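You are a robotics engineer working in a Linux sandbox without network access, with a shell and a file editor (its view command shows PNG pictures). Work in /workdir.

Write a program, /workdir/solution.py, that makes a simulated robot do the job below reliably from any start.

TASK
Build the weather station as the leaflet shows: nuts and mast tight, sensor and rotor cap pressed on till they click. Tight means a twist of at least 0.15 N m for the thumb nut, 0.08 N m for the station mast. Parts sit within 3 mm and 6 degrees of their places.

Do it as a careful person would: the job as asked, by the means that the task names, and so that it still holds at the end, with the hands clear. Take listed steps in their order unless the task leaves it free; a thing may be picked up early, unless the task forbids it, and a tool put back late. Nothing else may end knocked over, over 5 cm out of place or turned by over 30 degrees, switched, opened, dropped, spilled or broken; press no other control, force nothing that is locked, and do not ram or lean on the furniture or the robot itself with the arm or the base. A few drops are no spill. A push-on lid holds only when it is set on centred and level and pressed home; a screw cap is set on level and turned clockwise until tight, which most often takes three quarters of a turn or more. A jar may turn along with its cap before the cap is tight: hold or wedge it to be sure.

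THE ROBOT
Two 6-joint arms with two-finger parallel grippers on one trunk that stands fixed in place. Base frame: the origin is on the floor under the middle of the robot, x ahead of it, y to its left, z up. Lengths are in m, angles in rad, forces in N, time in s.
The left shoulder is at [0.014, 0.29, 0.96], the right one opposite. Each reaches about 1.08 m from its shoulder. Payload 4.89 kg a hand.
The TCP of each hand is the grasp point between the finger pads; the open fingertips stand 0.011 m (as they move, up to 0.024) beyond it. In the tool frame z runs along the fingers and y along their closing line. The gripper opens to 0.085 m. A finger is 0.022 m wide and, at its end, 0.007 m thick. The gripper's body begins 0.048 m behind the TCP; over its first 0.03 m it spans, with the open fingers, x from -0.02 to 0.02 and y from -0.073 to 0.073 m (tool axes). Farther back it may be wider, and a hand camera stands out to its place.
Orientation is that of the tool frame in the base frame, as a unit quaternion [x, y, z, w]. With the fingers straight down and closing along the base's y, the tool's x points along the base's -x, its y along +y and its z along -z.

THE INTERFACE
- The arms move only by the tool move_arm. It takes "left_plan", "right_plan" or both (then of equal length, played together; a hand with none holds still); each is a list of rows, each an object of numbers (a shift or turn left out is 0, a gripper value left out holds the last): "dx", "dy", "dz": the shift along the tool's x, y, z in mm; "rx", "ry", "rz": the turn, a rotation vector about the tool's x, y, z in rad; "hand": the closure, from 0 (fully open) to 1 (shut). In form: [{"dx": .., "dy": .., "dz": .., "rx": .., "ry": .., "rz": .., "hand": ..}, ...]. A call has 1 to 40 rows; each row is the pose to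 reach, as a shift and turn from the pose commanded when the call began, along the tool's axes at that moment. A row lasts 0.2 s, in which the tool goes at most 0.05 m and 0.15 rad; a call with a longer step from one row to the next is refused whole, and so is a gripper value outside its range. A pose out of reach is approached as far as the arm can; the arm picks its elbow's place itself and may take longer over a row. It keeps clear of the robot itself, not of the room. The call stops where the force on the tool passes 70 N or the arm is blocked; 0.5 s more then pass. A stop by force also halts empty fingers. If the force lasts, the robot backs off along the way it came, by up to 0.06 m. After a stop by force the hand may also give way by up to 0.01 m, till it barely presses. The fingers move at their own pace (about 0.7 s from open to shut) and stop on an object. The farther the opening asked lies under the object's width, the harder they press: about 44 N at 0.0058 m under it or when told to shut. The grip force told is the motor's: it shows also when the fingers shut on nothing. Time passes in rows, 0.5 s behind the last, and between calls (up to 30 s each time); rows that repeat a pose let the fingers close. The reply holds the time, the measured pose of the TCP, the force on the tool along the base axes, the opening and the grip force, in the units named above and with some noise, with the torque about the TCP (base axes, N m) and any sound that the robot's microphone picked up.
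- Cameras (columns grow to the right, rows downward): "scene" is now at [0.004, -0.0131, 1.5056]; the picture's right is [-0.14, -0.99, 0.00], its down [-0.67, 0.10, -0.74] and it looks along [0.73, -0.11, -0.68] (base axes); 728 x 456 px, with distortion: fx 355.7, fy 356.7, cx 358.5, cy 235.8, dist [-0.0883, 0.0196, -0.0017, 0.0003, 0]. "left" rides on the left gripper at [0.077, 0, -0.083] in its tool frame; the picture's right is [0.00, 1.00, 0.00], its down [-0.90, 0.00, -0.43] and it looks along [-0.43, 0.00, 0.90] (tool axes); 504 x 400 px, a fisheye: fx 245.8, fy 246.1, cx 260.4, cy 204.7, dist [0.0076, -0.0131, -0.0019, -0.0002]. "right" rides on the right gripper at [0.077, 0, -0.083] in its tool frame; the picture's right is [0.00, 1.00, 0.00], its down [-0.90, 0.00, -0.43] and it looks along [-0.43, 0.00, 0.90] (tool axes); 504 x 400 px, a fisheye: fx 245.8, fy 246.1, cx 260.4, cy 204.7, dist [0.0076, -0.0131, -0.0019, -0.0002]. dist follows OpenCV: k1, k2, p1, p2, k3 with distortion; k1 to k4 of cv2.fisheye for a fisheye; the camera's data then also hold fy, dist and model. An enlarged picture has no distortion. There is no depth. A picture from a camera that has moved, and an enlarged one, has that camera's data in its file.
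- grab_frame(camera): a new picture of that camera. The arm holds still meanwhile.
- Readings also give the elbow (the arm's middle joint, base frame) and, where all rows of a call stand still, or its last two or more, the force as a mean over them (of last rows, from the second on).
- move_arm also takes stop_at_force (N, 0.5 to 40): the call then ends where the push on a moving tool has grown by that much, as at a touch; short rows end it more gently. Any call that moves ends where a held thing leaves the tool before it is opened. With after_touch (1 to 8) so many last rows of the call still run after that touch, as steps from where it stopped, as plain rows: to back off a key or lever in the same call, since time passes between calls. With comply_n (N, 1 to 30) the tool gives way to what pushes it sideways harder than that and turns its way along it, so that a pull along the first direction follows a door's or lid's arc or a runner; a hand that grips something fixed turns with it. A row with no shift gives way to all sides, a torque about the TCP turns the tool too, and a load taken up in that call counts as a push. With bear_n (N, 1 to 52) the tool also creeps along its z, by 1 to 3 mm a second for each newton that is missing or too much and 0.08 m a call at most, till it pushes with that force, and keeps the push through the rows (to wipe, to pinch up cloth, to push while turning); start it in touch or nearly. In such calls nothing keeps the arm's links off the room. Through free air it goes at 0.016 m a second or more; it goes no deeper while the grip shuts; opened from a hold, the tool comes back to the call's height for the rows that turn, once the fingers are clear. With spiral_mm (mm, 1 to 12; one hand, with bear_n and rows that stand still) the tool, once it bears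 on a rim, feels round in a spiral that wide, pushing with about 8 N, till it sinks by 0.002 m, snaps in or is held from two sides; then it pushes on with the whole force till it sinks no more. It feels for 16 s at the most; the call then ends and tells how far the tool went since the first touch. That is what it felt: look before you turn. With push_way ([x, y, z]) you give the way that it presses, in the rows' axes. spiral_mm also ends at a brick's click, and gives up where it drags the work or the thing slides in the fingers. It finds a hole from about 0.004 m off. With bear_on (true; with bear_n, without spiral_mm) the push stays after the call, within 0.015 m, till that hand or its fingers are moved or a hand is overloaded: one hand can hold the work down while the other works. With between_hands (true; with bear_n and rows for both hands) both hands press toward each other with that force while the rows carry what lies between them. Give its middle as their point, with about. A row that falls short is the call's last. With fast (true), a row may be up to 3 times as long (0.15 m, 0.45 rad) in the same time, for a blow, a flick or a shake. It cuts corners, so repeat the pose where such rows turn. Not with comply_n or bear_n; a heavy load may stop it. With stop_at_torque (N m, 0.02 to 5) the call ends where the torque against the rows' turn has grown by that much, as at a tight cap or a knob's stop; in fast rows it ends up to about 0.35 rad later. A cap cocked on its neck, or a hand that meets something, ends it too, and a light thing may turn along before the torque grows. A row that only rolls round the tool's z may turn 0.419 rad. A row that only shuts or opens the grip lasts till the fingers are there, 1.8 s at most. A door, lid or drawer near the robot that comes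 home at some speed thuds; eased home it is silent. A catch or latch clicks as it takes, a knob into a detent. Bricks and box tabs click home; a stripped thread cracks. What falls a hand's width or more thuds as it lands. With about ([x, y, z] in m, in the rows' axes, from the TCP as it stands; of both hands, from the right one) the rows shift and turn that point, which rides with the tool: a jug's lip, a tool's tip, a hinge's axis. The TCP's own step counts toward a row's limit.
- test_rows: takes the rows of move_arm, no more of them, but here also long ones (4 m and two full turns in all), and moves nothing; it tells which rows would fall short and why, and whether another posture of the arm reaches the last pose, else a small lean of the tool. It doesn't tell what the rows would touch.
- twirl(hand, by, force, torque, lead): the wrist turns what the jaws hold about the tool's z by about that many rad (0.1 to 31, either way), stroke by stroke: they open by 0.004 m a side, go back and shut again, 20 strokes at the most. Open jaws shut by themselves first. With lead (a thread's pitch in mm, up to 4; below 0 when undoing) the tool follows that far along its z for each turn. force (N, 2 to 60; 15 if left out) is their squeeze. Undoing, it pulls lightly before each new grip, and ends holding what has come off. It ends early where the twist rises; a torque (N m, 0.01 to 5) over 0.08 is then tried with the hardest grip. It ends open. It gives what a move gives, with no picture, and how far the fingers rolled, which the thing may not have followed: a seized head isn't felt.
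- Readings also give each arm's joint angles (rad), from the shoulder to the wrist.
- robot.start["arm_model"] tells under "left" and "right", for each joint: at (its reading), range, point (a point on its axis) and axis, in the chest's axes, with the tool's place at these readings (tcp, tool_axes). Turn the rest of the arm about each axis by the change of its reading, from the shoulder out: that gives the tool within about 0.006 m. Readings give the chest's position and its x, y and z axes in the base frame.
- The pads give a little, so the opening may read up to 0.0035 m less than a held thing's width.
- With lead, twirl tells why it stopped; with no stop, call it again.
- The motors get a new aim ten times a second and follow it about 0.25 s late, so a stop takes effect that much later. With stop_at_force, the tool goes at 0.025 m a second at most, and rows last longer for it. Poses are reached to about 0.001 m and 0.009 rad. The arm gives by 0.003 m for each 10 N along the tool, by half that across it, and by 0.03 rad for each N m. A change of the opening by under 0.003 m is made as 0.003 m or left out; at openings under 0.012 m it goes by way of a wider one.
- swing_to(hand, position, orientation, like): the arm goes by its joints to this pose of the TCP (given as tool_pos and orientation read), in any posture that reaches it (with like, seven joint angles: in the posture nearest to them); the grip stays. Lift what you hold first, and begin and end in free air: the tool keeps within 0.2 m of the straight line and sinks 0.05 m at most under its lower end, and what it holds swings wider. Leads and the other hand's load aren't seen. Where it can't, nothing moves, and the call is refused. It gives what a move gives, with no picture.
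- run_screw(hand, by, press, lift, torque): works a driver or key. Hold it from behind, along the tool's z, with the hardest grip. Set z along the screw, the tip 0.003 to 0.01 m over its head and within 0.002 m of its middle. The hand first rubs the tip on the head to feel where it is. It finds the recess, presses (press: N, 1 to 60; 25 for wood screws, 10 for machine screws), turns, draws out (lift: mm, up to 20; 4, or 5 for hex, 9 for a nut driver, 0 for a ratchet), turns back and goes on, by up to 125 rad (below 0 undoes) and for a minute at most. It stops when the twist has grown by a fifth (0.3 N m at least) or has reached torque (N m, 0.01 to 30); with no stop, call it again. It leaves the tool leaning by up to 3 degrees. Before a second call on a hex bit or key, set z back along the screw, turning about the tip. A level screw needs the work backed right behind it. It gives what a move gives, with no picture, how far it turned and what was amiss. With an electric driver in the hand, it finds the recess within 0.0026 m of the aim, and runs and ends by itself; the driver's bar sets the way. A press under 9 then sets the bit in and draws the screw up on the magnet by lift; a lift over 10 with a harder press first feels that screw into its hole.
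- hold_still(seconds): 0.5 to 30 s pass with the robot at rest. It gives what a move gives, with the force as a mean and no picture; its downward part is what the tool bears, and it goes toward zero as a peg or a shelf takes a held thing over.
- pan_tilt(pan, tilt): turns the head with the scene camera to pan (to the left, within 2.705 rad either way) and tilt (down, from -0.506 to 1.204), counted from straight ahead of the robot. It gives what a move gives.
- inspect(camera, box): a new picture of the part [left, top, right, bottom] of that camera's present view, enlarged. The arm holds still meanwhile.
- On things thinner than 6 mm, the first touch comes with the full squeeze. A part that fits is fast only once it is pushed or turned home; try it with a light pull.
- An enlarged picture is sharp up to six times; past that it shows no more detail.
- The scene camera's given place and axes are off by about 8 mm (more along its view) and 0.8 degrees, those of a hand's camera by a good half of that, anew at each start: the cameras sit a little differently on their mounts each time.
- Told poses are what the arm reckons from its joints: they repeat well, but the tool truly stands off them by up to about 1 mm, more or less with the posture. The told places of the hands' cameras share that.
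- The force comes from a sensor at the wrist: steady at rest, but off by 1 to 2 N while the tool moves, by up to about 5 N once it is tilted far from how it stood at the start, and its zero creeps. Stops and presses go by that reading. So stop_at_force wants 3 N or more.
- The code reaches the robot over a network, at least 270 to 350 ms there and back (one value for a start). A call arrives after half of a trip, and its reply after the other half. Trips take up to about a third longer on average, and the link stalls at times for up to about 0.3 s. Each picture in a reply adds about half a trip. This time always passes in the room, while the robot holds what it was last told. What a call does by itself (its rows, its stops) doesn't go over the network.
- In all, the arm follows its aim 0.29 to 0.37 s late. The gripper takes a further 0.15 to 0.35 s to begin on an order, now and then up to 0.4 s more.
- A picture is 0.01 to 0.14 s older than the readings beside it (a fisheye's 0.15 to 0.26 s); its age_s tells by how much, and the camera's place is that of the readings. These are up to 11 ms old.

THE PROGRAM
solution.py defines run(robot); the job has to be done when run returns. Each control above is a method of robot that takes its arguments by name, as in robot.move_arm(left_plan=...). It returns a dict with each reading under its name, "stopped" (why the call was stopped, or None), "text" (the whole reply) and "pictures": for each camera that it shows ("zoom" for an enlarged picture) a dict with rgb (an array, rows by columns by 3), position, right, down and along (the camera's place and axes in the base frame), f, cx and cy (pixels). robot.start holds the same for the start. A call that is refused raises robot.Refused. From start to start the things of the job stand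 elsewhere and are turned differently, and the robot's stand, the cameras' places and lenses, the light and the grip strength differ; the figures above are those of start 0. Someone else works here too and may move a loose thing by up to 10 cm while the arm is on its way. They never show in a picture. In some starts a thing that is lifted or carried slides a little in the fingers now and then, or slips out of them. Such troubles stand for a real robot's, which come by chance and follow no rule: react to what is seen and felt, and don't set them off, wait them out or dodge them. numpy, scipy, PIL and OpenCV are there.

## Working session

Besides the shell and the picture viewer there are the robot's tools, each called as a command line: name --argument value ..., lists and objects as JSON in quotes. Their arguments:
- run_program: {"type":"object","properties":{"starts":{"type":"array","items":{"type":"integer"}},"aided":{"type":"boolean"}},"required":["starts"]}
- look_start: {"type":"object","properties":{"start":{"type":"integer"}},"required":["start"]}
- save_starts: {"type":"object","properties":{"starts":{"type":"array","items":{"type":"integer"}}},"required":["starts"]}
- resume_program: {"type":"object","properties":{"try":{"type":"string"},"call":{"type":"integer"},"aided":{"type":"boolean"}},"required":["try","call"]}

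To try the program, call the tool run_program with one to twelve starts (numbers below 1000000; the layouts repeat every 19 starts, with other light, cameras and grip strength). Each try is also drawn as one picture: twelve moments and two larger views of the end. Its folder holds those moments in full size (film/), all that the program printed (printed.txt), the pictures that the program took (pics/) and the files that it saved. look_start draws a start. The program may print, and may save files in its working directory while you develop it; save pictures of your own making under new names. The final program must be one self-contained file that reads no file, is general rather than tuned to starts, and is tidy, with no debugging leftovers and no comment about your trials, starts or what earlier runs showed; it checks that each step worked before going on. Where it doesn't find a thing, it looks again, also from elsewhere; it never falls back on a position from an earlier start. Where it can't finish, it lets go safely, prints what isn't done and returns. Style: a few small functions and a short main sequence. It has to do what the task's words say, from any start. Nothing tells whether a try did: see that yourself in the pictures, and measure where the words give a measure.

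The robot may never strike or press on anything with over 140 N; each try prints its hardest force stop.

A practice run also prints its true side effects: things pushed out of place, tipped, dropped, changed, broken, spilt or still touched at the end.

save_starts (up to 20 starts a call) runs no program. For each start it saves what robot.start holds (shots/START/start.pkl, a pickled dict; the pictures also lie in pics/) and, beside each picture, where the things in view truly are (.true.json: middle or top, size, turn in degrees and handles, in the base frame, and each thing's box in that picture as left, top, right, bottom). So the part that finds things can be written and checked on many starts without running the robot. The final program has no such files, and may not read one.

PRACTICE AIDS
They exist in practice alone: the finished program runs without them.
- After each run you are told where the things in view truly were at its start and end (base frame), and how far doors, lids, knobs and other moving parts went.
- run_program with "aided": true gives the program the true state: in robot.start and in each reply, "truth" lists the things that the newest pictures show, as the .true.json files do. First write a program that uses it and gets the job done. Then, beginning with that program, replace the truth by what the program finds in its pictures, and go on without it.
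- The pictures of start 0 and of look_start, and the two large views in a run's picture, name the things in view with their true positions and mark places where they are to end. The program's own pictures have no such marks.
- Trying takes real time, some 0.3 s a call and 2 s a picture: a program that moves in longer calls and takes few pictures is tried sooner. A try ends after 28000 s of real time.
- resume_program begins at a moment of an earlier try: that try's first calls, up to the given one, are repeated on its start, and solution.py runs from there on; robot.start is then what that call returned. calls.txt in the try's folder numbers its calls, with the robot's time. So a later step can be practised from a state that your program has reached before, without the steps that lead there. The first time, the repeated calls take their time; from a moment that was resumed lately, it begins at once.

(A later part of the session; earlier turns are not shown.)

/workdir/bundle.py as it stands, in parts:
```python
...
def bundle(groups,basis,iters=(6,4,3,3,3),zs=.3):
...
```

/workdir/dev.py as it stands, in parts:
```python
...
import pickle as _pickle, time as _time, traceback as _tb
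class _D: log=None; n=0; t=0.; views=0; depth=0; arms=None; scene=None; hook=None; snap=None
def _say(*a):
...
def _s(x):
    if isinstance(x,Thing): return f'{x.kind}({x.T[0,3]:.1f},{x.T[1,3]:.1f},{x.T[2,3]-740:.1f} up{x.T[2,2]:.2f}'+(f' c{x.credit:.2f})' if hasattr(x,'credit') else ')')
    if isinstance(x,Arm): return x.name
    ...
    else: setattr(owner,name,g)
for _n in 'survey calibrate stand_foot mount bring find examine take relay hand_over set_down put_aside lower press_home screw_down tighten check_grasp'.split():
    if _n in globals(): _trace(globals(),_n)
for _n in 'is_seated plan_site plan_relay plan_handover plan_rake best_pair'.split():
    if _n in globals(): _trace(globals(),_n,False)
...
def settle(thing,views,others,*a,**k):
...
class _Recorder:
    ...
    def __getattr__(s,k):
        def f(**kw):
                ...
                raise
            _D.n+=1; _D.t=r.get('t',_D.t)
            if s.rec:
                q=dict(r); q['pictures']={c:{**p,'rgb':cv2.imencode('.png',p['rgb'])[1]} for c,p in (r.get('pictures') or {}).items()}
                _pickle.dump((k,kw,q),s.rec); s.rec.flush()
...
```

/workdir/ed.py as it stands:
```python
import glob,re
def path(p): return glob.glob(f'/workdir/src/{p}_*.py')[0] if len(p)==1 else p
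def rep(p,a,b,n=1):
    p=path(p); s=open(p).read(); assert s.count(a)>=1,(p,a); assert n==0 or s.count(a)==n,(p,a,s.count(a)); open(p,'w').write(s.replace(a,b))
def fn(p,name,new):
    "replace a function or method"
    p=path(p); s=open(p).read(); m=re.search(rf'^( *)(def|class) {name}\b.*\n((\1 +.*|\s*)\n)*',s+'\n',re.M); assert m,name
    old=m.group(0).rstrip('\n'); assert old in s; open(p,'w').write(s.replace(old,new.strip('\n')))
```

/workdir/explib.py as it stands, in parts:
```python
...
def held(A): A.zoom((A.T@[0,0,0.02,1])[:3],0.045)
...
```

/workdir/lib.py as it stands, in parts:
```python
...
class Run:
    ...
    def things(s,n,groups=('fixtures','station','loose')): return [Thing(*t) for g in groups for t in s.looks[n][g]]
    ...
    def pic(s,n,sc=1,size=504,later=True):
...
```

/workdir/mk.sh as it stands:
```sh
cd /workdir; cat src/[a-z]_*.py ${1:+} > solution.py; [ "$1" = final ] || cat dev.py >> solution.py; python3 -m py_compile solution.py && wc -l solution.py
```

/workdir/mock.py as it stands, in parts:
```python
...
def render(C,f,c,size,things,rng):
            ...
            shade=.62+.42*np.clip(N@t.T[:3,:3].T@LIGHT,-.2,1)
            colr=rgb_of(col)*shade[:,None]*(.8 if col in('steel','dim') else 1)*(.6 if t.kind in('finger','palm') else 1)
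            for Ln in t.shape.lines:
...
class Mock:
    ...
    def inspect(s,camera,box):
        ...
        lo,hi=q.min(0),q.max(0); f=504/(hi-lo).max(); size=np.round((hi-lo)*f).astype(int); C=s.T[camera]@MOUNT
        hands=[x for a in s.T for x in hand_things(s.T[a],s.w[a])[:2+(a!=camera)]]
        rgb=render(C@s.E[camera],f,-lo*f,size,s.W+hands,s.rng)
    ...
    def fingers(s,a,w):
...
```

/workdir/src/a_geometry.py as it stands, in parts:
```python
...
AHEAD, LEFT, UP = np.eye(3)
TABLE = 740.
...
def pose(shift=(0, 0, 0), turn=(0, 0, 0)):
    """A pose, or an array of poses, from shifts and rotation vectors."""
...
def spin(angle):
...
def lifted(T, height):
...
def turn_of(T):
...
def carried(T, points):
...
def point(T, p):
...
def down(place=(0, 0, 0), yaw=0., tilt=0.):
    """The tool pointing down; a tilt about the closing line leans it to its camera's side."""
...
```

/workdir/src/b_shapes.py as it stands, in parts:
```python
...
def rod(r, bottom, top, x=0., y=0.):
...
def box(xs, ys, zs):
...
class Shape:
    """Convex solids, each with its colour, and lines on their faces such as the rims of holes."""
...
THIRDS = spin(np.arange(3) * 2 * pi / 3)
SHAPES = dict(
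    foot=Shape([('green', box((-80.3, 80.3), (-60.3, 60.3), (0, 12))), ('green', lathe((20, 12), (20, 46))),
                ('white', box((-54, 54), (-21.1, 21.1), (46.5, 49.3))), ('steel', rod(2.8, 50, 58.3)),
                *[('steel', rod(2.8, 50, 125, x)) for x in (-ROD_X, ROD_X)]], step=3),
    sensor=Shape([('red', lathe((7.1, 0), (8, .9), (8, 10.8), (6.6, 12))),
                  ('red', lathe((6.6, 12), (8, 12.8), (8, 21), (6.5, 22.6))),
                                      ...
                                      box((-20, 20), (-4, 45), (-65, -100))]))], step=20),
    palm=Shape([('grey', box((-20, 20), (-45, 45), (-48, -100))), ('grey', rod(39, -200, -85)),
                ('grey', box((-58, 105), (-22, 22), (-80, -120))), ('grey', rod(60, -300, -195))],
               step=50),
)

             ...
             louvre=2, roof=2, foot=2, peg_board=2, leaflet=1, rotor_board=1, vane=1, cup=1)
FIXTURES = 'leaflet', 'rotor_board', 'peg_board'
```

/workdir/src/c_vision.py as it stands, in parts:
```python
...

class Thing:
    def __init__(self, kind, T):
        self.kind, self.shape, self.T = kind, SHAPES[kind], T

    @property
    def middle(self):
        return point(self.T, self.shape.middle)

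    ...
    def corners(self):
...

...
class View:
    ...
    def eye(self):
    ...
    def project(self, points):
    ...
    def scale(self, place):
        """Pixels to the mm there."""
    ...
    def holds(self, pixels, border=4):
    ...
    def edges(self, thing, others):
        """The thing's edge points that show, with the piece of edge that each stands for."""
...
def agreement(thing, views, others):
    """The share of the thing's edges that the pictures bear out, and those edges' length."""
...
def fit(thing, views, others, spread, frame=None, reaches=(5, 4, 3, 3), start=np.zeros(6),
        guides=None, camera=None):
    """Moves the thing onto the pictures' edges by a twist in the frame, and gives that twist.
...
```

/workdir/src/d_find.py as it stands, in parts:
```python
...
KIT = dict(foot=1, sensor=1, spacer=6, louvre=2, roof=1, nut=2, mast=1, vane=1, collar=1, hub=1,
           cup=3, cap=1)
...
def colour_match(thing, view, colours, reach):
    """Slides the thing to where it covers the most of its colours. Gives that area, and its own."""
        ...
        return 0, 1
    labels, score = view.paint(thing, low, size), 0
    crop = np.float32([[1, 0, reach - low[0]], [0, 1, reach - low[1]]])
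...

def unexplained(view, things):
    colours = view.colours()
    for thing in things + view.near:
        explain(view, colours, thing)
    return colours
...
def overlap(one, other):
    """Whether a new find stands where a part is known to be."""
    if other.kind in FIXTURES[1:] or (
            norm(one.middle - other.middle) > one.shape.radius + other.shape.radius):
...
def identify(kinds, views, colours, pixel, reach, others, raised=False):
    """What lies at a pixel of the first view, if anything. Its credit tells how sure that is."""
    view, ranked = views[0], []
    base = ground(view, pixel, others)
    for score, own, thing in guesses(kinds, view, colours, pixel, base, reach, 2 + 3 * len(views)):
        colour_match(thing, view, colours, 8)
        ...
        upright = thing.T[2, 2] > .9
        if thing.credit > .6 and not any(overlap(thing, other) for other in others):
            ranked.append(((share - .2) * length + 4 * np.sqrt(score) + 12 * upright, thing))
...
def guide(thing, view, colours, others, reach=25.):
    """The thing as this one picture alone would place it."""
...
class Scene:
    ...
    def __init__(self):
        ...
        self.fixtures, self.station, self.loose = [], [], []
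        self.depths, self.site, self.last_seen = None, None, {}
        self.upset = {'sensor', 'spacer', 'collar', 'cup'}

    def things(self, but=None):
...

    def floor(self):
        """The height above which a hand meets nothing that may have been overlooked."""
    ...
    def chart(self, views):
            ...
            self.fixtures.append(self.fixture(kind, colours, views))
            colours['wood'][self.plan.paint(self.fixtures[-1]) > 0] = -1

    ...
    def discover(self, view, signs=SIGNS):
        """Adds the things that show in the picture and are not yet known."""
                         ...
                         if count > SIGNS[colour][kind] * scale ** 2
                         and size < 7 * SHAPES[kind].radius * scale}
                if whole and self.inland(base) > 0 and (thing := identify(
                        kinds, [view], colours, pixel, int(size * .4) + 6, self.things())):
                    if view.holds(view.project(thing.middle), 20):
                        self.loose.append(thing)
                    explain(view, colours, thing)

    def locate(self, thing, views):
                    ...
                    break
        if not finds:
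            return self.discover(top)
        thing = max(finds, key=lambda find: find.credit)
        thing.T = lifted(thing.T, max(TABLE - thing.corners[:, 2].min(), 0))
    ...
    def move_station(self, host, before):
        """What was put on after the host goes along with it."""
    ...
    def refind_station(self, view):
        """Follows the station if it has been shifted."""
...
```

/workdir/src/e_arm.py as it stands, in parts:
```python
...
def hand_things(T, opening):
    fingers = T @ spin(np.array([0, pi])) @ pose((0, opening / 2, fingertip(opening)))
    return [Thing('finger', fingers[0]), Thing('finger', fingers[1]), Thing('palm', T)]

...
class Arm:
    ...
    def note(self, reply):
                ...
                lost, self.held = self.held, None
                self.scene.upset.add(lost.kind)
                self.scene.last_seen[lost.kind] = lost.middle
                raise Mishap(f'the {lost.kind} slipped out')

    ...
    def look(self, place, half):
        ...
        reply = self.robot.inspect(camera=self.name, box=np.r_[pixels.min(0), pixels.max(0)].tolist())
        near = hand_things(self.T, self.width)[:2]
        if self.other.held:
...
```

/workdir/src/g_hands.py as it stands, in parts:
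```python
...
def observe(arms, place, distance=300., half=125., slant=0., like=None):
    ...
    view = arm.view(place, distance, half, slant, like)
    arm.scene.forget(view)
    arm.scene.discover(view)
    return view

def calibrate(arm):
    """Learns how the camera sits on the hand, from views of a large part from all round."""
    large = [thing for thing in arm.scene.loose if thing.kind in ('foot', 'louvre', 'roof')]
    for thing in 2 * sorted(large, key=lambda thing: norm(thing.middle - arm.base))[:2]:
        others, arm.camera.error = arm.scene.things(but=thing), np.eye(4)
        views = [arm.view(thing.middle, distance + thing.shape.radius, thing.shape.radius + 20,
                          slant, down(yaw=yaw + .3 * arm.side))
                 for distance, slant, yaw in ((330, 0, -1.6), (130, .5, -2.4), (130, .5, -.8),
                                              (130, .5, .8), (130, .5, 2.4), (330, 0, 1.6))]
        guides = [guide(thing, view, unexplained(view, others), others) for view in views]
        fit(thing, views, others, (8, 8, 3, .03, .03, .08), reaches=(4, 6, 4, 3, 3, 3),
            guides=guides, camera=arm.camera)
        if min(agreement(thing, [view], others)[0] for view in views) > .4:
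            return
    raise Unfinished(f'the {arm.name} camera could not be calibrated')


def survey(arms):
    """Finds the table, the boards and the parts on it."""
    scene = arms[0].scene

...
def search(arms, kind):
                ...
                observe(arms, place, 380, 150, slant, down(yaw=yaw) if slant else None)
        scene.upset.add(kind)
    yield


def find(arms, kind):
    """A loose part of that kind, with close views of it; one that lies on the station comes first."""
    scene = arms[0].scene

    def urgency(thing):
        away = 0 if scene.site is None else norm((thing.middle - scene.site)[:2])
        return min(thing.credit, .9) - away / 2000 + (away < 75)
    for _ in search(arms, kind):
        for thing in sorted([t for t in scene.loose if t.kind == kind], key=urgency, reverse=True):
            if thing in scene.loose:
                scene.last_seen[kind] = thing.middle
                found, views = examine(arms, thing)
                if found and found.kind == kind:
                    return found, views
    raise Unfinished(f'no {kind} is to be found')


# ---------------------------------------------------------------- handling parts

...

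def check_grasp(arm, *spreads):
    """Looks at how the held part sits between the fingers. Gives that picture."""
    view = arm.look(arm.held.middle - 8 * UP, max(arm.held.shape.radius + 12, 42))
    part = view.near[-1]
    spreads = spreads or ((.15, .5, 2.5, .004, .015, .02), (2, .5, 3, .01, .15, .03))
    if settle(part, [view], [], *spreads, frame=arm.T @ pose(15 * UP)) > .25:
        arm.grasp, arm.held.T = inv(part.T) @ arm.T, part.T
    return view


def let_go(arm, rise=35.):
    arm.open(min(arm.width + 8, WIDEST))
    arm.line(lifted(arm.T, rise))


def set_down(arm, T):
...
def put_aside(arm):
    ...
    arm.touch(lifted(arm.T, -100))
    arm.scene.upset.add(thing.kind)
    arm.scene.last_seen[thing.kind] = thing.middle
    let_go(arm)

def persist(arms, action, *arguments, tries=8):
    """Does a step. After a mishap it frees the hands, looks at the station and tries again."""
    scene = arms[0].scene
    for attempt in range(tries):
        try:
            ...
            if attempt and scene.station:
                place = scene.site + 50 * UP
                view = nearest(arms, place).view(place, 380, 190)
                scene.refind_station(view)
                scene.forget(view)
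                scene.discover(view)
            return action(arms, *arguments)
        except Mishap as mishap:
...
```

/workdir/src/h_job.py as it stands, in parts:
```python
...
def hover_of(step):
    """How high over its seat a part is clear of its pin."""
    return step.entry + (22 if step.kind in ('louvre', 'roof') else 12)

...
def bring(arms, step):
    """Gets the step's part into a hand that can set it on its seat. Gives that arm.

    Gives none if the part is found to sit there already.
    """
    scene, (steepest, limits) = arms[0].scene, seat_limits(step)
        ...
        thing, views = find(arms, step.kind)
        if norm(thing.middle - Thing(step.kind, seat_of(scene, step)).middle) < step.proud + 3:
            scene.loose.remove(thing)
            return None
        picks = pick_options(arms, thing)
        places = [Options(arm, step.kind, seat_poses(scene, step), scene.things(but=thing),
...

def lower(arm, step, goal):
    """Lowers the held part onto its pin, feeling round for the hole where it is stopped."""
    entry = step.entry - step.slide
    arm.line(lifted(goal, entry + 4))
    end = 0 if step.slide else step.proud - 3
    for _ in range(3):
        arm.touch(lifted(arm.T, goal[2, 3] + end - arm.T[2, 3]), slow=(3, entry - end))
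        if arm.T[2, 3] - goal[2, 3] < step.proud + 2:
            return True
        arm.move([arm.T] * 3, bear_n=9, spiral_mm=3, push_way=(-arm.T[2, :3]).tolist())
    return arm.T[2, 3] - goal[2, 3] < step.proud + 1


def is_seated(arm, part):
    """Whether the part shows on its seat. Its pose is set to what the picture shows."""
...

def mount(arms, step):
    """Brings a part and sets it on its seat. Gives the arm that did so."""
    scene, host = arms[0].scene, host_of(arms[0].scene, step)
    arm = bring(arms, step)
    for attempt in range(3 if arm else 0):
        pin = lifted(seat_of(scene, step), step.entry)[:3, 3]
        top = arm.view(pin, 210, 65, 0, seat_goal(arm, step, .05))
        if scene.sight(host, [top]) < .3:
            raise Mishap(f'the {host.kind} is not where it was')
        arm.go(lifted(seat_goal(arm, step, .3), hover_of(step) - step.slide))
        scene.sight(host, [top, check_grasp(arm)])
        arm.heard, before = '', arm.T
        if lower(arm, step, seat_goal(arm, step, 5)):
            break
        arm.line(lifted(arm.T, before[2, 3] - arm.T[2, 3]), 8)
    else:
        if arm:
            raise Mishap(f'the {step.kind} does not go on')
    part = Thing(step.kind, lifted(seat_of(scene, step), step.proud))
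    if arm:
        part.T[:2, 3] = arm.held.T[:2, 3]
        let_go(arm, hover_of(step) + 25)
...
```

View /workdir/tmp/a.png

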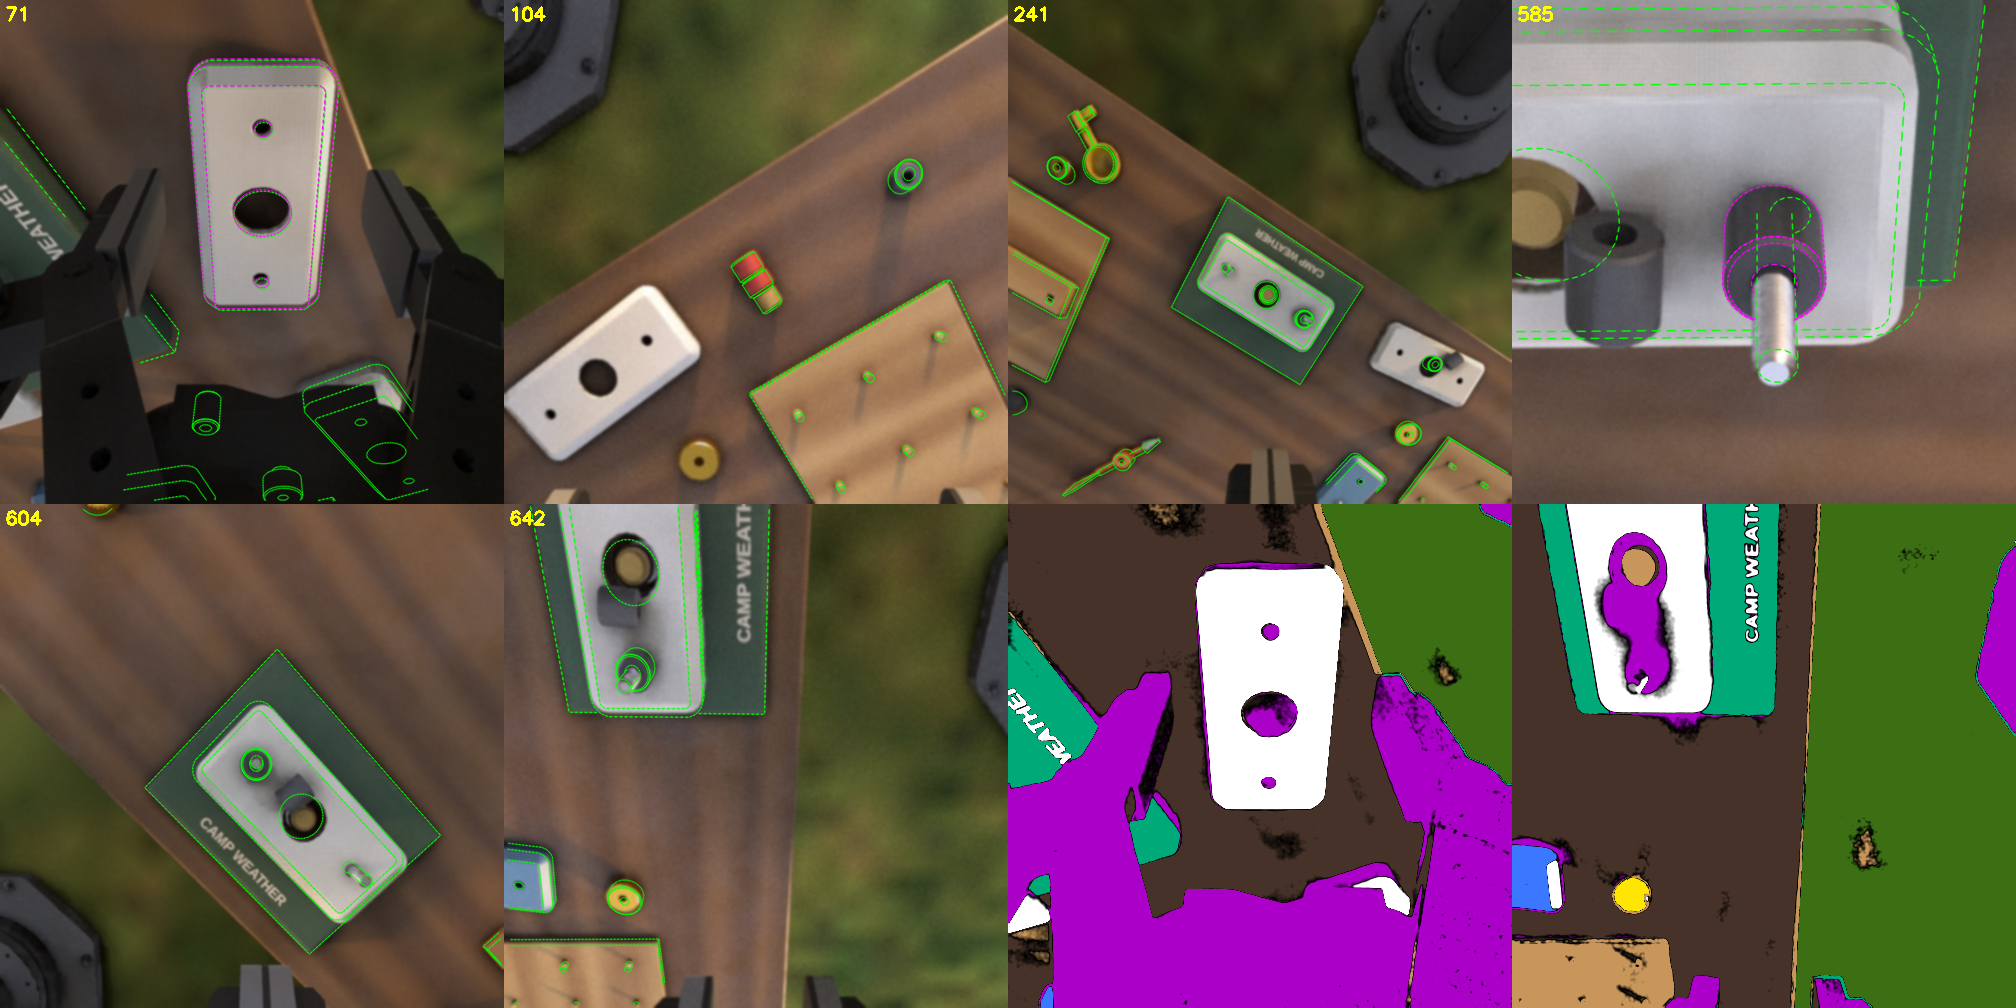

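```bash
cd /workdir && python3 - <<'E'
from ed import *
# --- shapes: palm apart from wrist
rep('b',"""    palm=Shape([('grey', box((-20, 20), (-45, 45), (-48, -100))), ('grey', rod(39, -200, -85)),
                ('grey', box((-58, 105), (-22, 22), (-80, -120))), ('grey', rod(60, -300, -195))],
               step=50),
""","""    palm=Shape([('grey', box((-20, 20), (-45, 45), (-48, -100)))], step=50),
    wrist=Shape([('grey', rod(39, -200, -85)), ('grey', box((-58, 105), (-22, 22), (-80, -120))),
                 ('grey', rod(60, -300, -195))], step=50),
""")
rep('b',"FIXTURES = 'leaflet', 'rotor_board', 'peg_board'","""BOARDS, PLATES = ('rotor_board', 'peg_board'), ('louvre', 'roof')
FIXTURES = 'leaflet', *BOARDS""")
rep('e',"""    return [Thing('finger', fingers[0]), Thing('finger', fingers[1]), Thing('palm', T)]""",
"""    return [*[Thing('finger', finger) for finger in fingers], Thing('palm', T), Thing('wrist', T)]""")
rep('e',"near = hand_things(self.T, self.width)[:2]","near = hand_things(self.T, self.width)[:3]")
rep('mock.py',"hand_things(s.T[a],s.w[a])[:2+(a!=camera)]","hand_things(s.T[a],s.w[a])[:3+(a!=camera)]")
rep('mock.py',"t.kind in('finger','palm')","t.kind in('finger','palm','wrist')")
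# --- vision
rep('c',"""class Thing:
    def __init__(self, kind, T):
        self.kind, self.shape, self.T = kind, SHAPES[kind], T
""","""class Thing:
    \"\"\"A thing at a pose. Its credit tells how sure it is that the thing is there.\"\"\"

    def __init__(self, kind, T):
        self.kind, self.shape, self.T, self.credit = kind, SHAPES[kind], T, np.inf
""")
fn('c','paint','''
    def paint(self, things, corner=(0, 0), size=None):
        """A picture of the things: their solids' numbers, counted from 1."""
        labels = np.zeros((self.size if size is None else size)[::-1], np.uint8)
        solids = [carried(thing.T, V) for thing in things for V in thing.shape.solids]
        for k in np.argsort([V[:, 2].max() for V in solids]):
            hull = cv2.convexHull(np.int32((self.project(solids[k]) - corner) * 8))
            cv2.fillConvexPoly(labels, hull, int(k) + 1, shift=3)
        return labels
''')
rep('d',"view.paint(thing, low, size)","view.paint([thing], low, size)")
rep('d',"self.plan.paint(self.fixtures[-1])","self.plan.paint(self.fixtures[-1:])")
fn('d','explain','''
def explain(view, colours, things):
    """Takes what the things account for out of the colour pictures, and gives those."""
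    owners = np.repeat(range(len(things)), [len(thing.shape.solids) for thing in things])
    owners = np.r_[-1, owners][view.paint(things)]
    for k in set(np.unique(owners)) - {-1}:
        thing, shown = things[k], np.uint8(owners == k)
        holes = np.zeros_like(shown)
        for line in thing.shape.lines:
            cv2.fillConvexPoly(holes, np.int32(view.project(carried(thing.T, line))), 1)
        margin = np.ones([2 * int(2 * view.scale(thing.middle) + 1.5) + 1] * 2)
        covered, holes = (cv2.dilate(mask, margin) > 0 for mask in (shown, holes & shown))
        own = {'wood'} if thing.kind in BOARDS else (
            {*thing.shape.colours, 'steel', 'sky', 'dim'} if thing.kind in KIT else colours)
        for colour, picture in colours.items():
            mask = covered if colour in own else holes
            picture[mask] = np.minimum(picture[mask], 0) * (thing.kind in FIXTURES)
    return colours
''')
fn('d','unexplained','''
def unexplained(view, things):
    return explain(view, view.colours(), things + view.near)
''')
rep('d',"                    explain(view, colours, thing)","                    explain(view, colours, [thing])")
rep('d',"other.kind in FIXTURES[1:] or","other.kind in BOARDS or")
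fn('d','ground','''
def ground(view, pixel, things, kinds=()):
    """Where the sight through a pixel meets the table, or what a thing of those kinds may lie on."""
    ray, flat = view.ray(pixel), (*FIXTURES, 'foot', *[p for p in PLATES if p not in kinds])
    end = view.eye + ray * (TABLE - view.eye[2]) / min(ray[2], -.05)
    share = min([1] + [t.entry(view.eye, end[None])[0] for t in things if t.kind in flat])
    return view.eye + share * (end - view.eye)
''')
rep('d',"    base = ground(view, pixel, others)\n    for score","    base = ground(view, pixel, others, kinds)\n    for score")
rep('d','''    """What lies at a pixel of the first view, if anything. Its credit tells how sure that is."""''','''    """What lies at a pixel of the first view, if anything."""''')
rep('d',"""        if thing.credit > .6 and not any(overlap(thing, other) for other in others):""",
"""        if thing.credit > .6 and not any(o.credit > thing.credit and overlap(thing, o) for o in others):""")
rep('d',"""        self.depths, self.site, self.last_seen = None, None, {}
        self.upset = {'sensor', 'spacer', 'collar', 'cup'}
""","""        self.depths, self.site, self.last_seen = None, None, {}
        self.upset, self.lost = {'sensor', 'spacer', 'collar', 'cup'}, set()
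""")
rep('d',"""    def floor(self):""","""    def admit(self, thing, group):
        self.loose[:] = [other for other in self.loose if not overlap(thing, other)]
        group.append(thing)

    def lose(self, thing):
        \"\"\"Notes that a part has got away: it may lie in any way, and even on the station.\"\"\"
        self.upset.add(thing.kind)
        self.lost.add(thing.kind)
        self.last_seen[thing.kind] = thing.middle

    def on_station(self, place):
        return bool(self.station) and all(abs(point(inv(self.station[0].T), place)[:2]) < (83, 63))

    def floor(self):""")
fn('d','forget','''
    def forget(self, view, things):
        """Drops those of the things that should show in the picture and don't."""
        colours = view.colours()
        for thing in [t for t in things if view.holds(view.project(t.corners)).all()]:
            copy, others = Thing(thing.kind, thing.T), self.things(but=thing)
            if len(view.edges(copy, others)[0]) > .6 * len(view.edges(copy, [])[0]) > 0:
                score, own = colour_match(copy, view, colours, int(4 * view.scale(copy.middle)))
                if score < .15 * own and agreement(thing, [view], others)[0] < .3:
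                    self.loose.remove(thing)
''')
rep('d',"""                         and size < 7 * SHAPES[kind].radius * scale}""","""                         and size < 7 * SHAPES[kind].radius * scale
                         and (kind in self.lost or not self.on_station(base))}""")
rep('d',"""                        self.loose.append(thing)
                    explain""","""                        self.admit(thing, self.loose)
                    explain""")
rep('d',"""        if not finds:
            return self.discover(top)
""","""        if not finds:
            return None if self.on_station(thing.middle) else self.discover(top)
""")
rep('d',"""        self.loose.append(thing)
        return thing""","""        self.admit(thing, self.loose)
        return thing""")
fn('d','sight','''
    def sight(self, host, view):
        """Finds anew where a part of the station is. Gives how well the picture bears that out."""
        before = host.T
        share = settle(host, [view], self.station, (1.2, 1.2, .7, .001, .001, .01))
        host.T = lifted(host.T, before[2, 3] - host.T[2, 3])
        self.move_station(host, before)
        return share

    def follow_rotor(self, hub, view):
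        """Finds how the hub has turned on its spindle, with the cups that it bears."""
        before, cups = hub.T, [thing for thing in self.station if thing.kind == 'cup']
        find_sockets(hub, [view], [thing for thing in self.station if thing not in cups])
        places = [inv(before) @ cup.T for cup in cups]
        hub.T = max(hub.T @ THIRDS, key=lambda T: sum(
            agreement(Thing('cup', T @ place), [view], [])[0] for place in places))
        self.move_station(hub, before)
''')
rep('e',"""                self.scene.upset.add(lost.kind)
                self.scene.last_seen[lost.kind] = lost.middle
""","""                self.scene.lose(lost)
""")
# --- hands
rep('g',"    arm.scene.forget(view)\n    arm.scene.discover(view)","    arm.scene.forget(view, arm.scene.loose)\n    arm.scene.discover(view)")
fn('g','calibrate','''
def calibrate(arm):
    """Learns how the camera sits on the hand, from all round a large part that lies on the table."""
    scene = arm.scene
    large = [t for t in scene.loose if t.kind == 'foot' or t.kind in PLATES
             and clearance(t.corners[None], 0, scene.fixtures, 0)[0] > 12]
    for thing in 2 * sorted(large, key=lambda thing: norm(thing.middle - arm.base))[:2]:
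        others, arm.camera.error = scene.things(but=thing), np.eye(4)
        thing.T = pose(np.r_[thing.T[:2, 3], TABLE]) @ spin(turn_of(thing.T)[2])
        views = [arm.view(thing.middle, distance + thing.shape.radius, thing.shape.radius + 20,
                          slant, down(yaw=yaw + .3 * arm.side))
                 for distance, slant, yaw in ((330, 0, -1.6), (130, .5, -2.4), (130, .5, -.8),
                                              (130, .5, .8), (130, .5, 2.4), (330, 0, 1.6))]
        for guides in [guide(thing, view, unexplained(view, others), others) for view in views], None:
            fit(thing, views, others, (8, 8, .1, .001, .001, .08), reaches=(4, 6, 4, 3, 3, 3),
                guides=guides, camera=arm.camera)
        if min(agreement(thing, [view], others)[0] for view in views) > .4:
            return
    raise Unfinished(f'the {arm.name} camera could not be calibrated')
''')
rep('g',"""        scene.upset.add(kind)
    yield""","""        scene.upset.add(kind)
        scene.lost.add(kind)
    yield""")
fn('g','find','''
def find(arms, kind):
    """A loose part of that kind, with close views of it. One that lies on another comes first."""
    scene = arms[0].scene

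    def urgency(thing):
        away = 0 if scene.site is None else norm((thing.middle - scene.site)[:2])
        on_top = scene.on_station(thing.middle) or thing.corners[:, 2].min() > TABLE + 11
        return min(thing.credit, .9) - away / 2000 + (on_top and kind in scene.lost)
    for _ in search(arms, kind):
        for thing in sorted([t for t in scene.loose if t.kind == kind], key=urgency, reverse=True):
            if thing in scene.loose:
                scene.last_seen[kind] = thing.middle
                found, views = examine(arms, thing)
                if found and found.kind == kind:
                    return found, views
    raise Unfinished(f'no {kind} is to be found')
''')
rep('g',"    scene.forget(view)\n    if thing not in","    scene.forget(view, [thing])\n    if thing not in")
fn('g','check_grasp','''
def check_grasp(arm, *spreads):
    """Looks at how the held part sits between the fingers. Gives that picture.

    Most likely it sits as it was gripped; it may have slid down, or have turned.
    """
    view = arm.look(arm.held.middle - 8 * UP, max(arm.held.shape.radius + 12, 42))
    part, closing = view.near[-1], arm.T[:3, 1]
    spreads = spreads or ((.5, .5, .8, .004, .01, .01), (.5, .5, 4, .004, .02, .01),
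                          (2, .5, 3, .01, .15, .03))
    frame = pose(point(arm.T, 15 * UP)) @ spin(np.arctan2(-closing[0], closing[1]))
    if settle(part, [view], [], *spreads, frame=frame) > .25:
        arm.grasp, arm.held.T = inv(part.T) @ arm.T, part.T
    return view
''')
rep('g',"""    arm.scene.upset.add(thing.kind)
    arm.scene.last_seen[thing.kind] = thing.middle
    let_go(arm)""","""    arm.scene.lose(thing)
    let_go(arm)""")
rep('g',"""                place = scene.site + 50 * UP
                view = nearest(arms, place).view(place, 380, 190)
                scene.refind_station(view)
                scene.forget(view)
                scene.discover(view)
""","""                place = scene.site + 50 * UP
                scene.refind_station(nearest(arms, place).view(place, 380, 190))
            for kind in scene.lost & set(scene.last_seen):
                observe(arms, np.r_[scene.last_seen[kind][:2], TABLE + 20])
""")
rep('g','''    """Does a step. After a mishap it frees the hands, looks at the station and tries again."""
    scene = arms[0].scene
''','''    """Does a step. After a mishap it frees the hands, looks round and tries again."""
    scene = arms[0].scene
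    scene.lost.clear()
''')
# --- job
rep('h',"(22 if step.kind in ('louvre', 'roof') else 12)","(22 if step.kind in PLATES else 12)")
rep('h','''    """Gets the step's part into a hand that can set it on its seat. Gives that arm.

    Gives none if the part is found to sit there already.
    """''','''    """Gets the step's part into a hand that can set it on its seat. Gives that arm."""''')
rep('h',"""        if norm(thing.middle - Thing(step.kind, seat_of(scene, step)).middle) < step.proud + 3:
            scene.loose.remove(thing)
            return None
""","")
fn('h','lower','''
def lower(arm, step, goal):
    """Lowers the held part onto its pin, feeling round for the hole where it is stopped."""
    entry, end = step.entry - step.slide, 0 if step.slide else step.proud - 3
    home = goal[2, 3] + step.proud + min(4, (entry - step.proud) / 2)
    arm.line(lifted(goal, entry + 4))
    for feel in (False, True, True):
        if feel:
            arm.move([arm.T] * 3, bear_n=9, spiral_mm=3.5, push_way=(-arm.T[2, :3]).tolist())
        arm.touch(lifted(arm.T, goal[2, 3] + end - arm.T[2, 3]), slow=(3, entry - end))
        if arm.T[2, 3] < home:
            return True
    return False
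''')
fn('h','is_seated','''
def is_seated(scene, step, views, least):
    """Whether the step's part shows on its seat with at least that share of its edges."""
    seat = lifted(seat_of(scene, step), step.proud)
    part = Thing(step.kind, seat)
    share = settle(part, views, scene.station, (.7, .7, 1.5, .002, .002, .02))
    if share > least and all(abs(part.T[:3, 3] - seat[:3, 3]) < (3, 3, 4)):
        part.T = lifted(part.T, seat[2, 3] - part.T[2, 3])
        scene.admit(part, scene.station)
        return True


def look_over(arms, step):
    """Looks down on the step's seat, to see just where it is, and whether the part fell onto it."""
    scene, host = arms[0].scene, host_of(arms[0].scene, step)
    seat = seat_of(scene, step)[:3, 3]
    arm = min(arms, key=lambda arm: norm(arm.T[:3, 3] - seat))
    top = arm.view(seat + step.entry * UP, 210, 65)
    if host.kind == 'hub':
        scene.follow_rotor(host, top)
    if scene.sight(host, top) < .3:
        raise Mishap(f'the {host.kind} is not where it was')
    return step.kind in scene.lost and is_seated(scene, step, [top, arm.view(seat, 230, 75, .6)], .5)
''')
fn('h','mount','''
def mount(arms, step):
    """Brings a part and sets it on its seat."""
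    if look_over(arms, step):
        return
    arm, scene = bring(arms, step), arms[0].scene
    part = arm.held
    for attempt in range(3):
        arm.go(lifted(seat_goal(arm, step, .3 if attempt else .05), hover_of(step) - step.slide))
        scene.sight(host_of(scene, step), check_grasp(arm))
        arm.heard, before = '', arm.T
        if lower(arm, step, seat_goal(arm, step, 5)):
            break
        arm.line(lifted(arm.T, before[2, 3] - arm.T[2, 3]), 8)
    else:
        raise Mishap(f'the {step.kind} does not go on')
    let_go(arm, hover_of(step) + 25)
    if not is_seated(scene, step, [arm.look(part.middle, part.shape.radius + 25)], .25):
        scene.lose(part)
        raise Mishap(f'the {step.kind} is not on its seat')
''')
rep('dev.py',"""+(f' c{x.credit:.2f})' if hasattr(x,'credit') else ')')""","""+(f' c{x.credit:.2f})' if x.credit<9 else ')')""")
rep('dev.py',"            _D.n+=1; _D.t=r.get('t',_D.t)\n","            _D.n+=1; _D.t=r.get('t',_D.t)\n            if _D.t>_D.limit: raise RuntimeError('time limit')\n")
rep('dev.py',"snap=None","snap=None; limit=3000")
rep('dev.py',"stand_foot mount bring","stand_foot mount look_over bring")
E
grep -n "sight\|\.forget(" src/*.py | cut -c1-140; (OMP_NUM_THREADS=1 python3 mock.py 0 & OMP_NUM_THREADS=1 SLIP=0.004 python3 mock.py 15; wait)
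```

```text
src/d_find.py:40:    """Where the sight through a pixel meets the table, or what a thing of those kinds may lie on."""
src/d_find.py:295:    def sight(self, host, view):
src/g_hands.py:13:    arm.scene.forget(view, arm.scene.loose)
src/g_hands.py:118:    scene.forget(view, [thing])
src/h_job.py:156:    if scene.sight(host, top) < .3:
src/h_job.py:169:        scene.sight(host_of(scene, step), check_grasp(arm))
0 on:20 cpu 124 The weather station is built. | calls 608 t 1505 cpu 124 ['spiral louvre 0.99', 'grip off centre vane -1.7']
15 on:20 cpu 131 The weather station is built. | calls 588 t 1426 cpu 132 ['spiral louvre 1.01']
```

```bash
cd /workdir && ./mk.sh
```

```text
1902 solution.py
```

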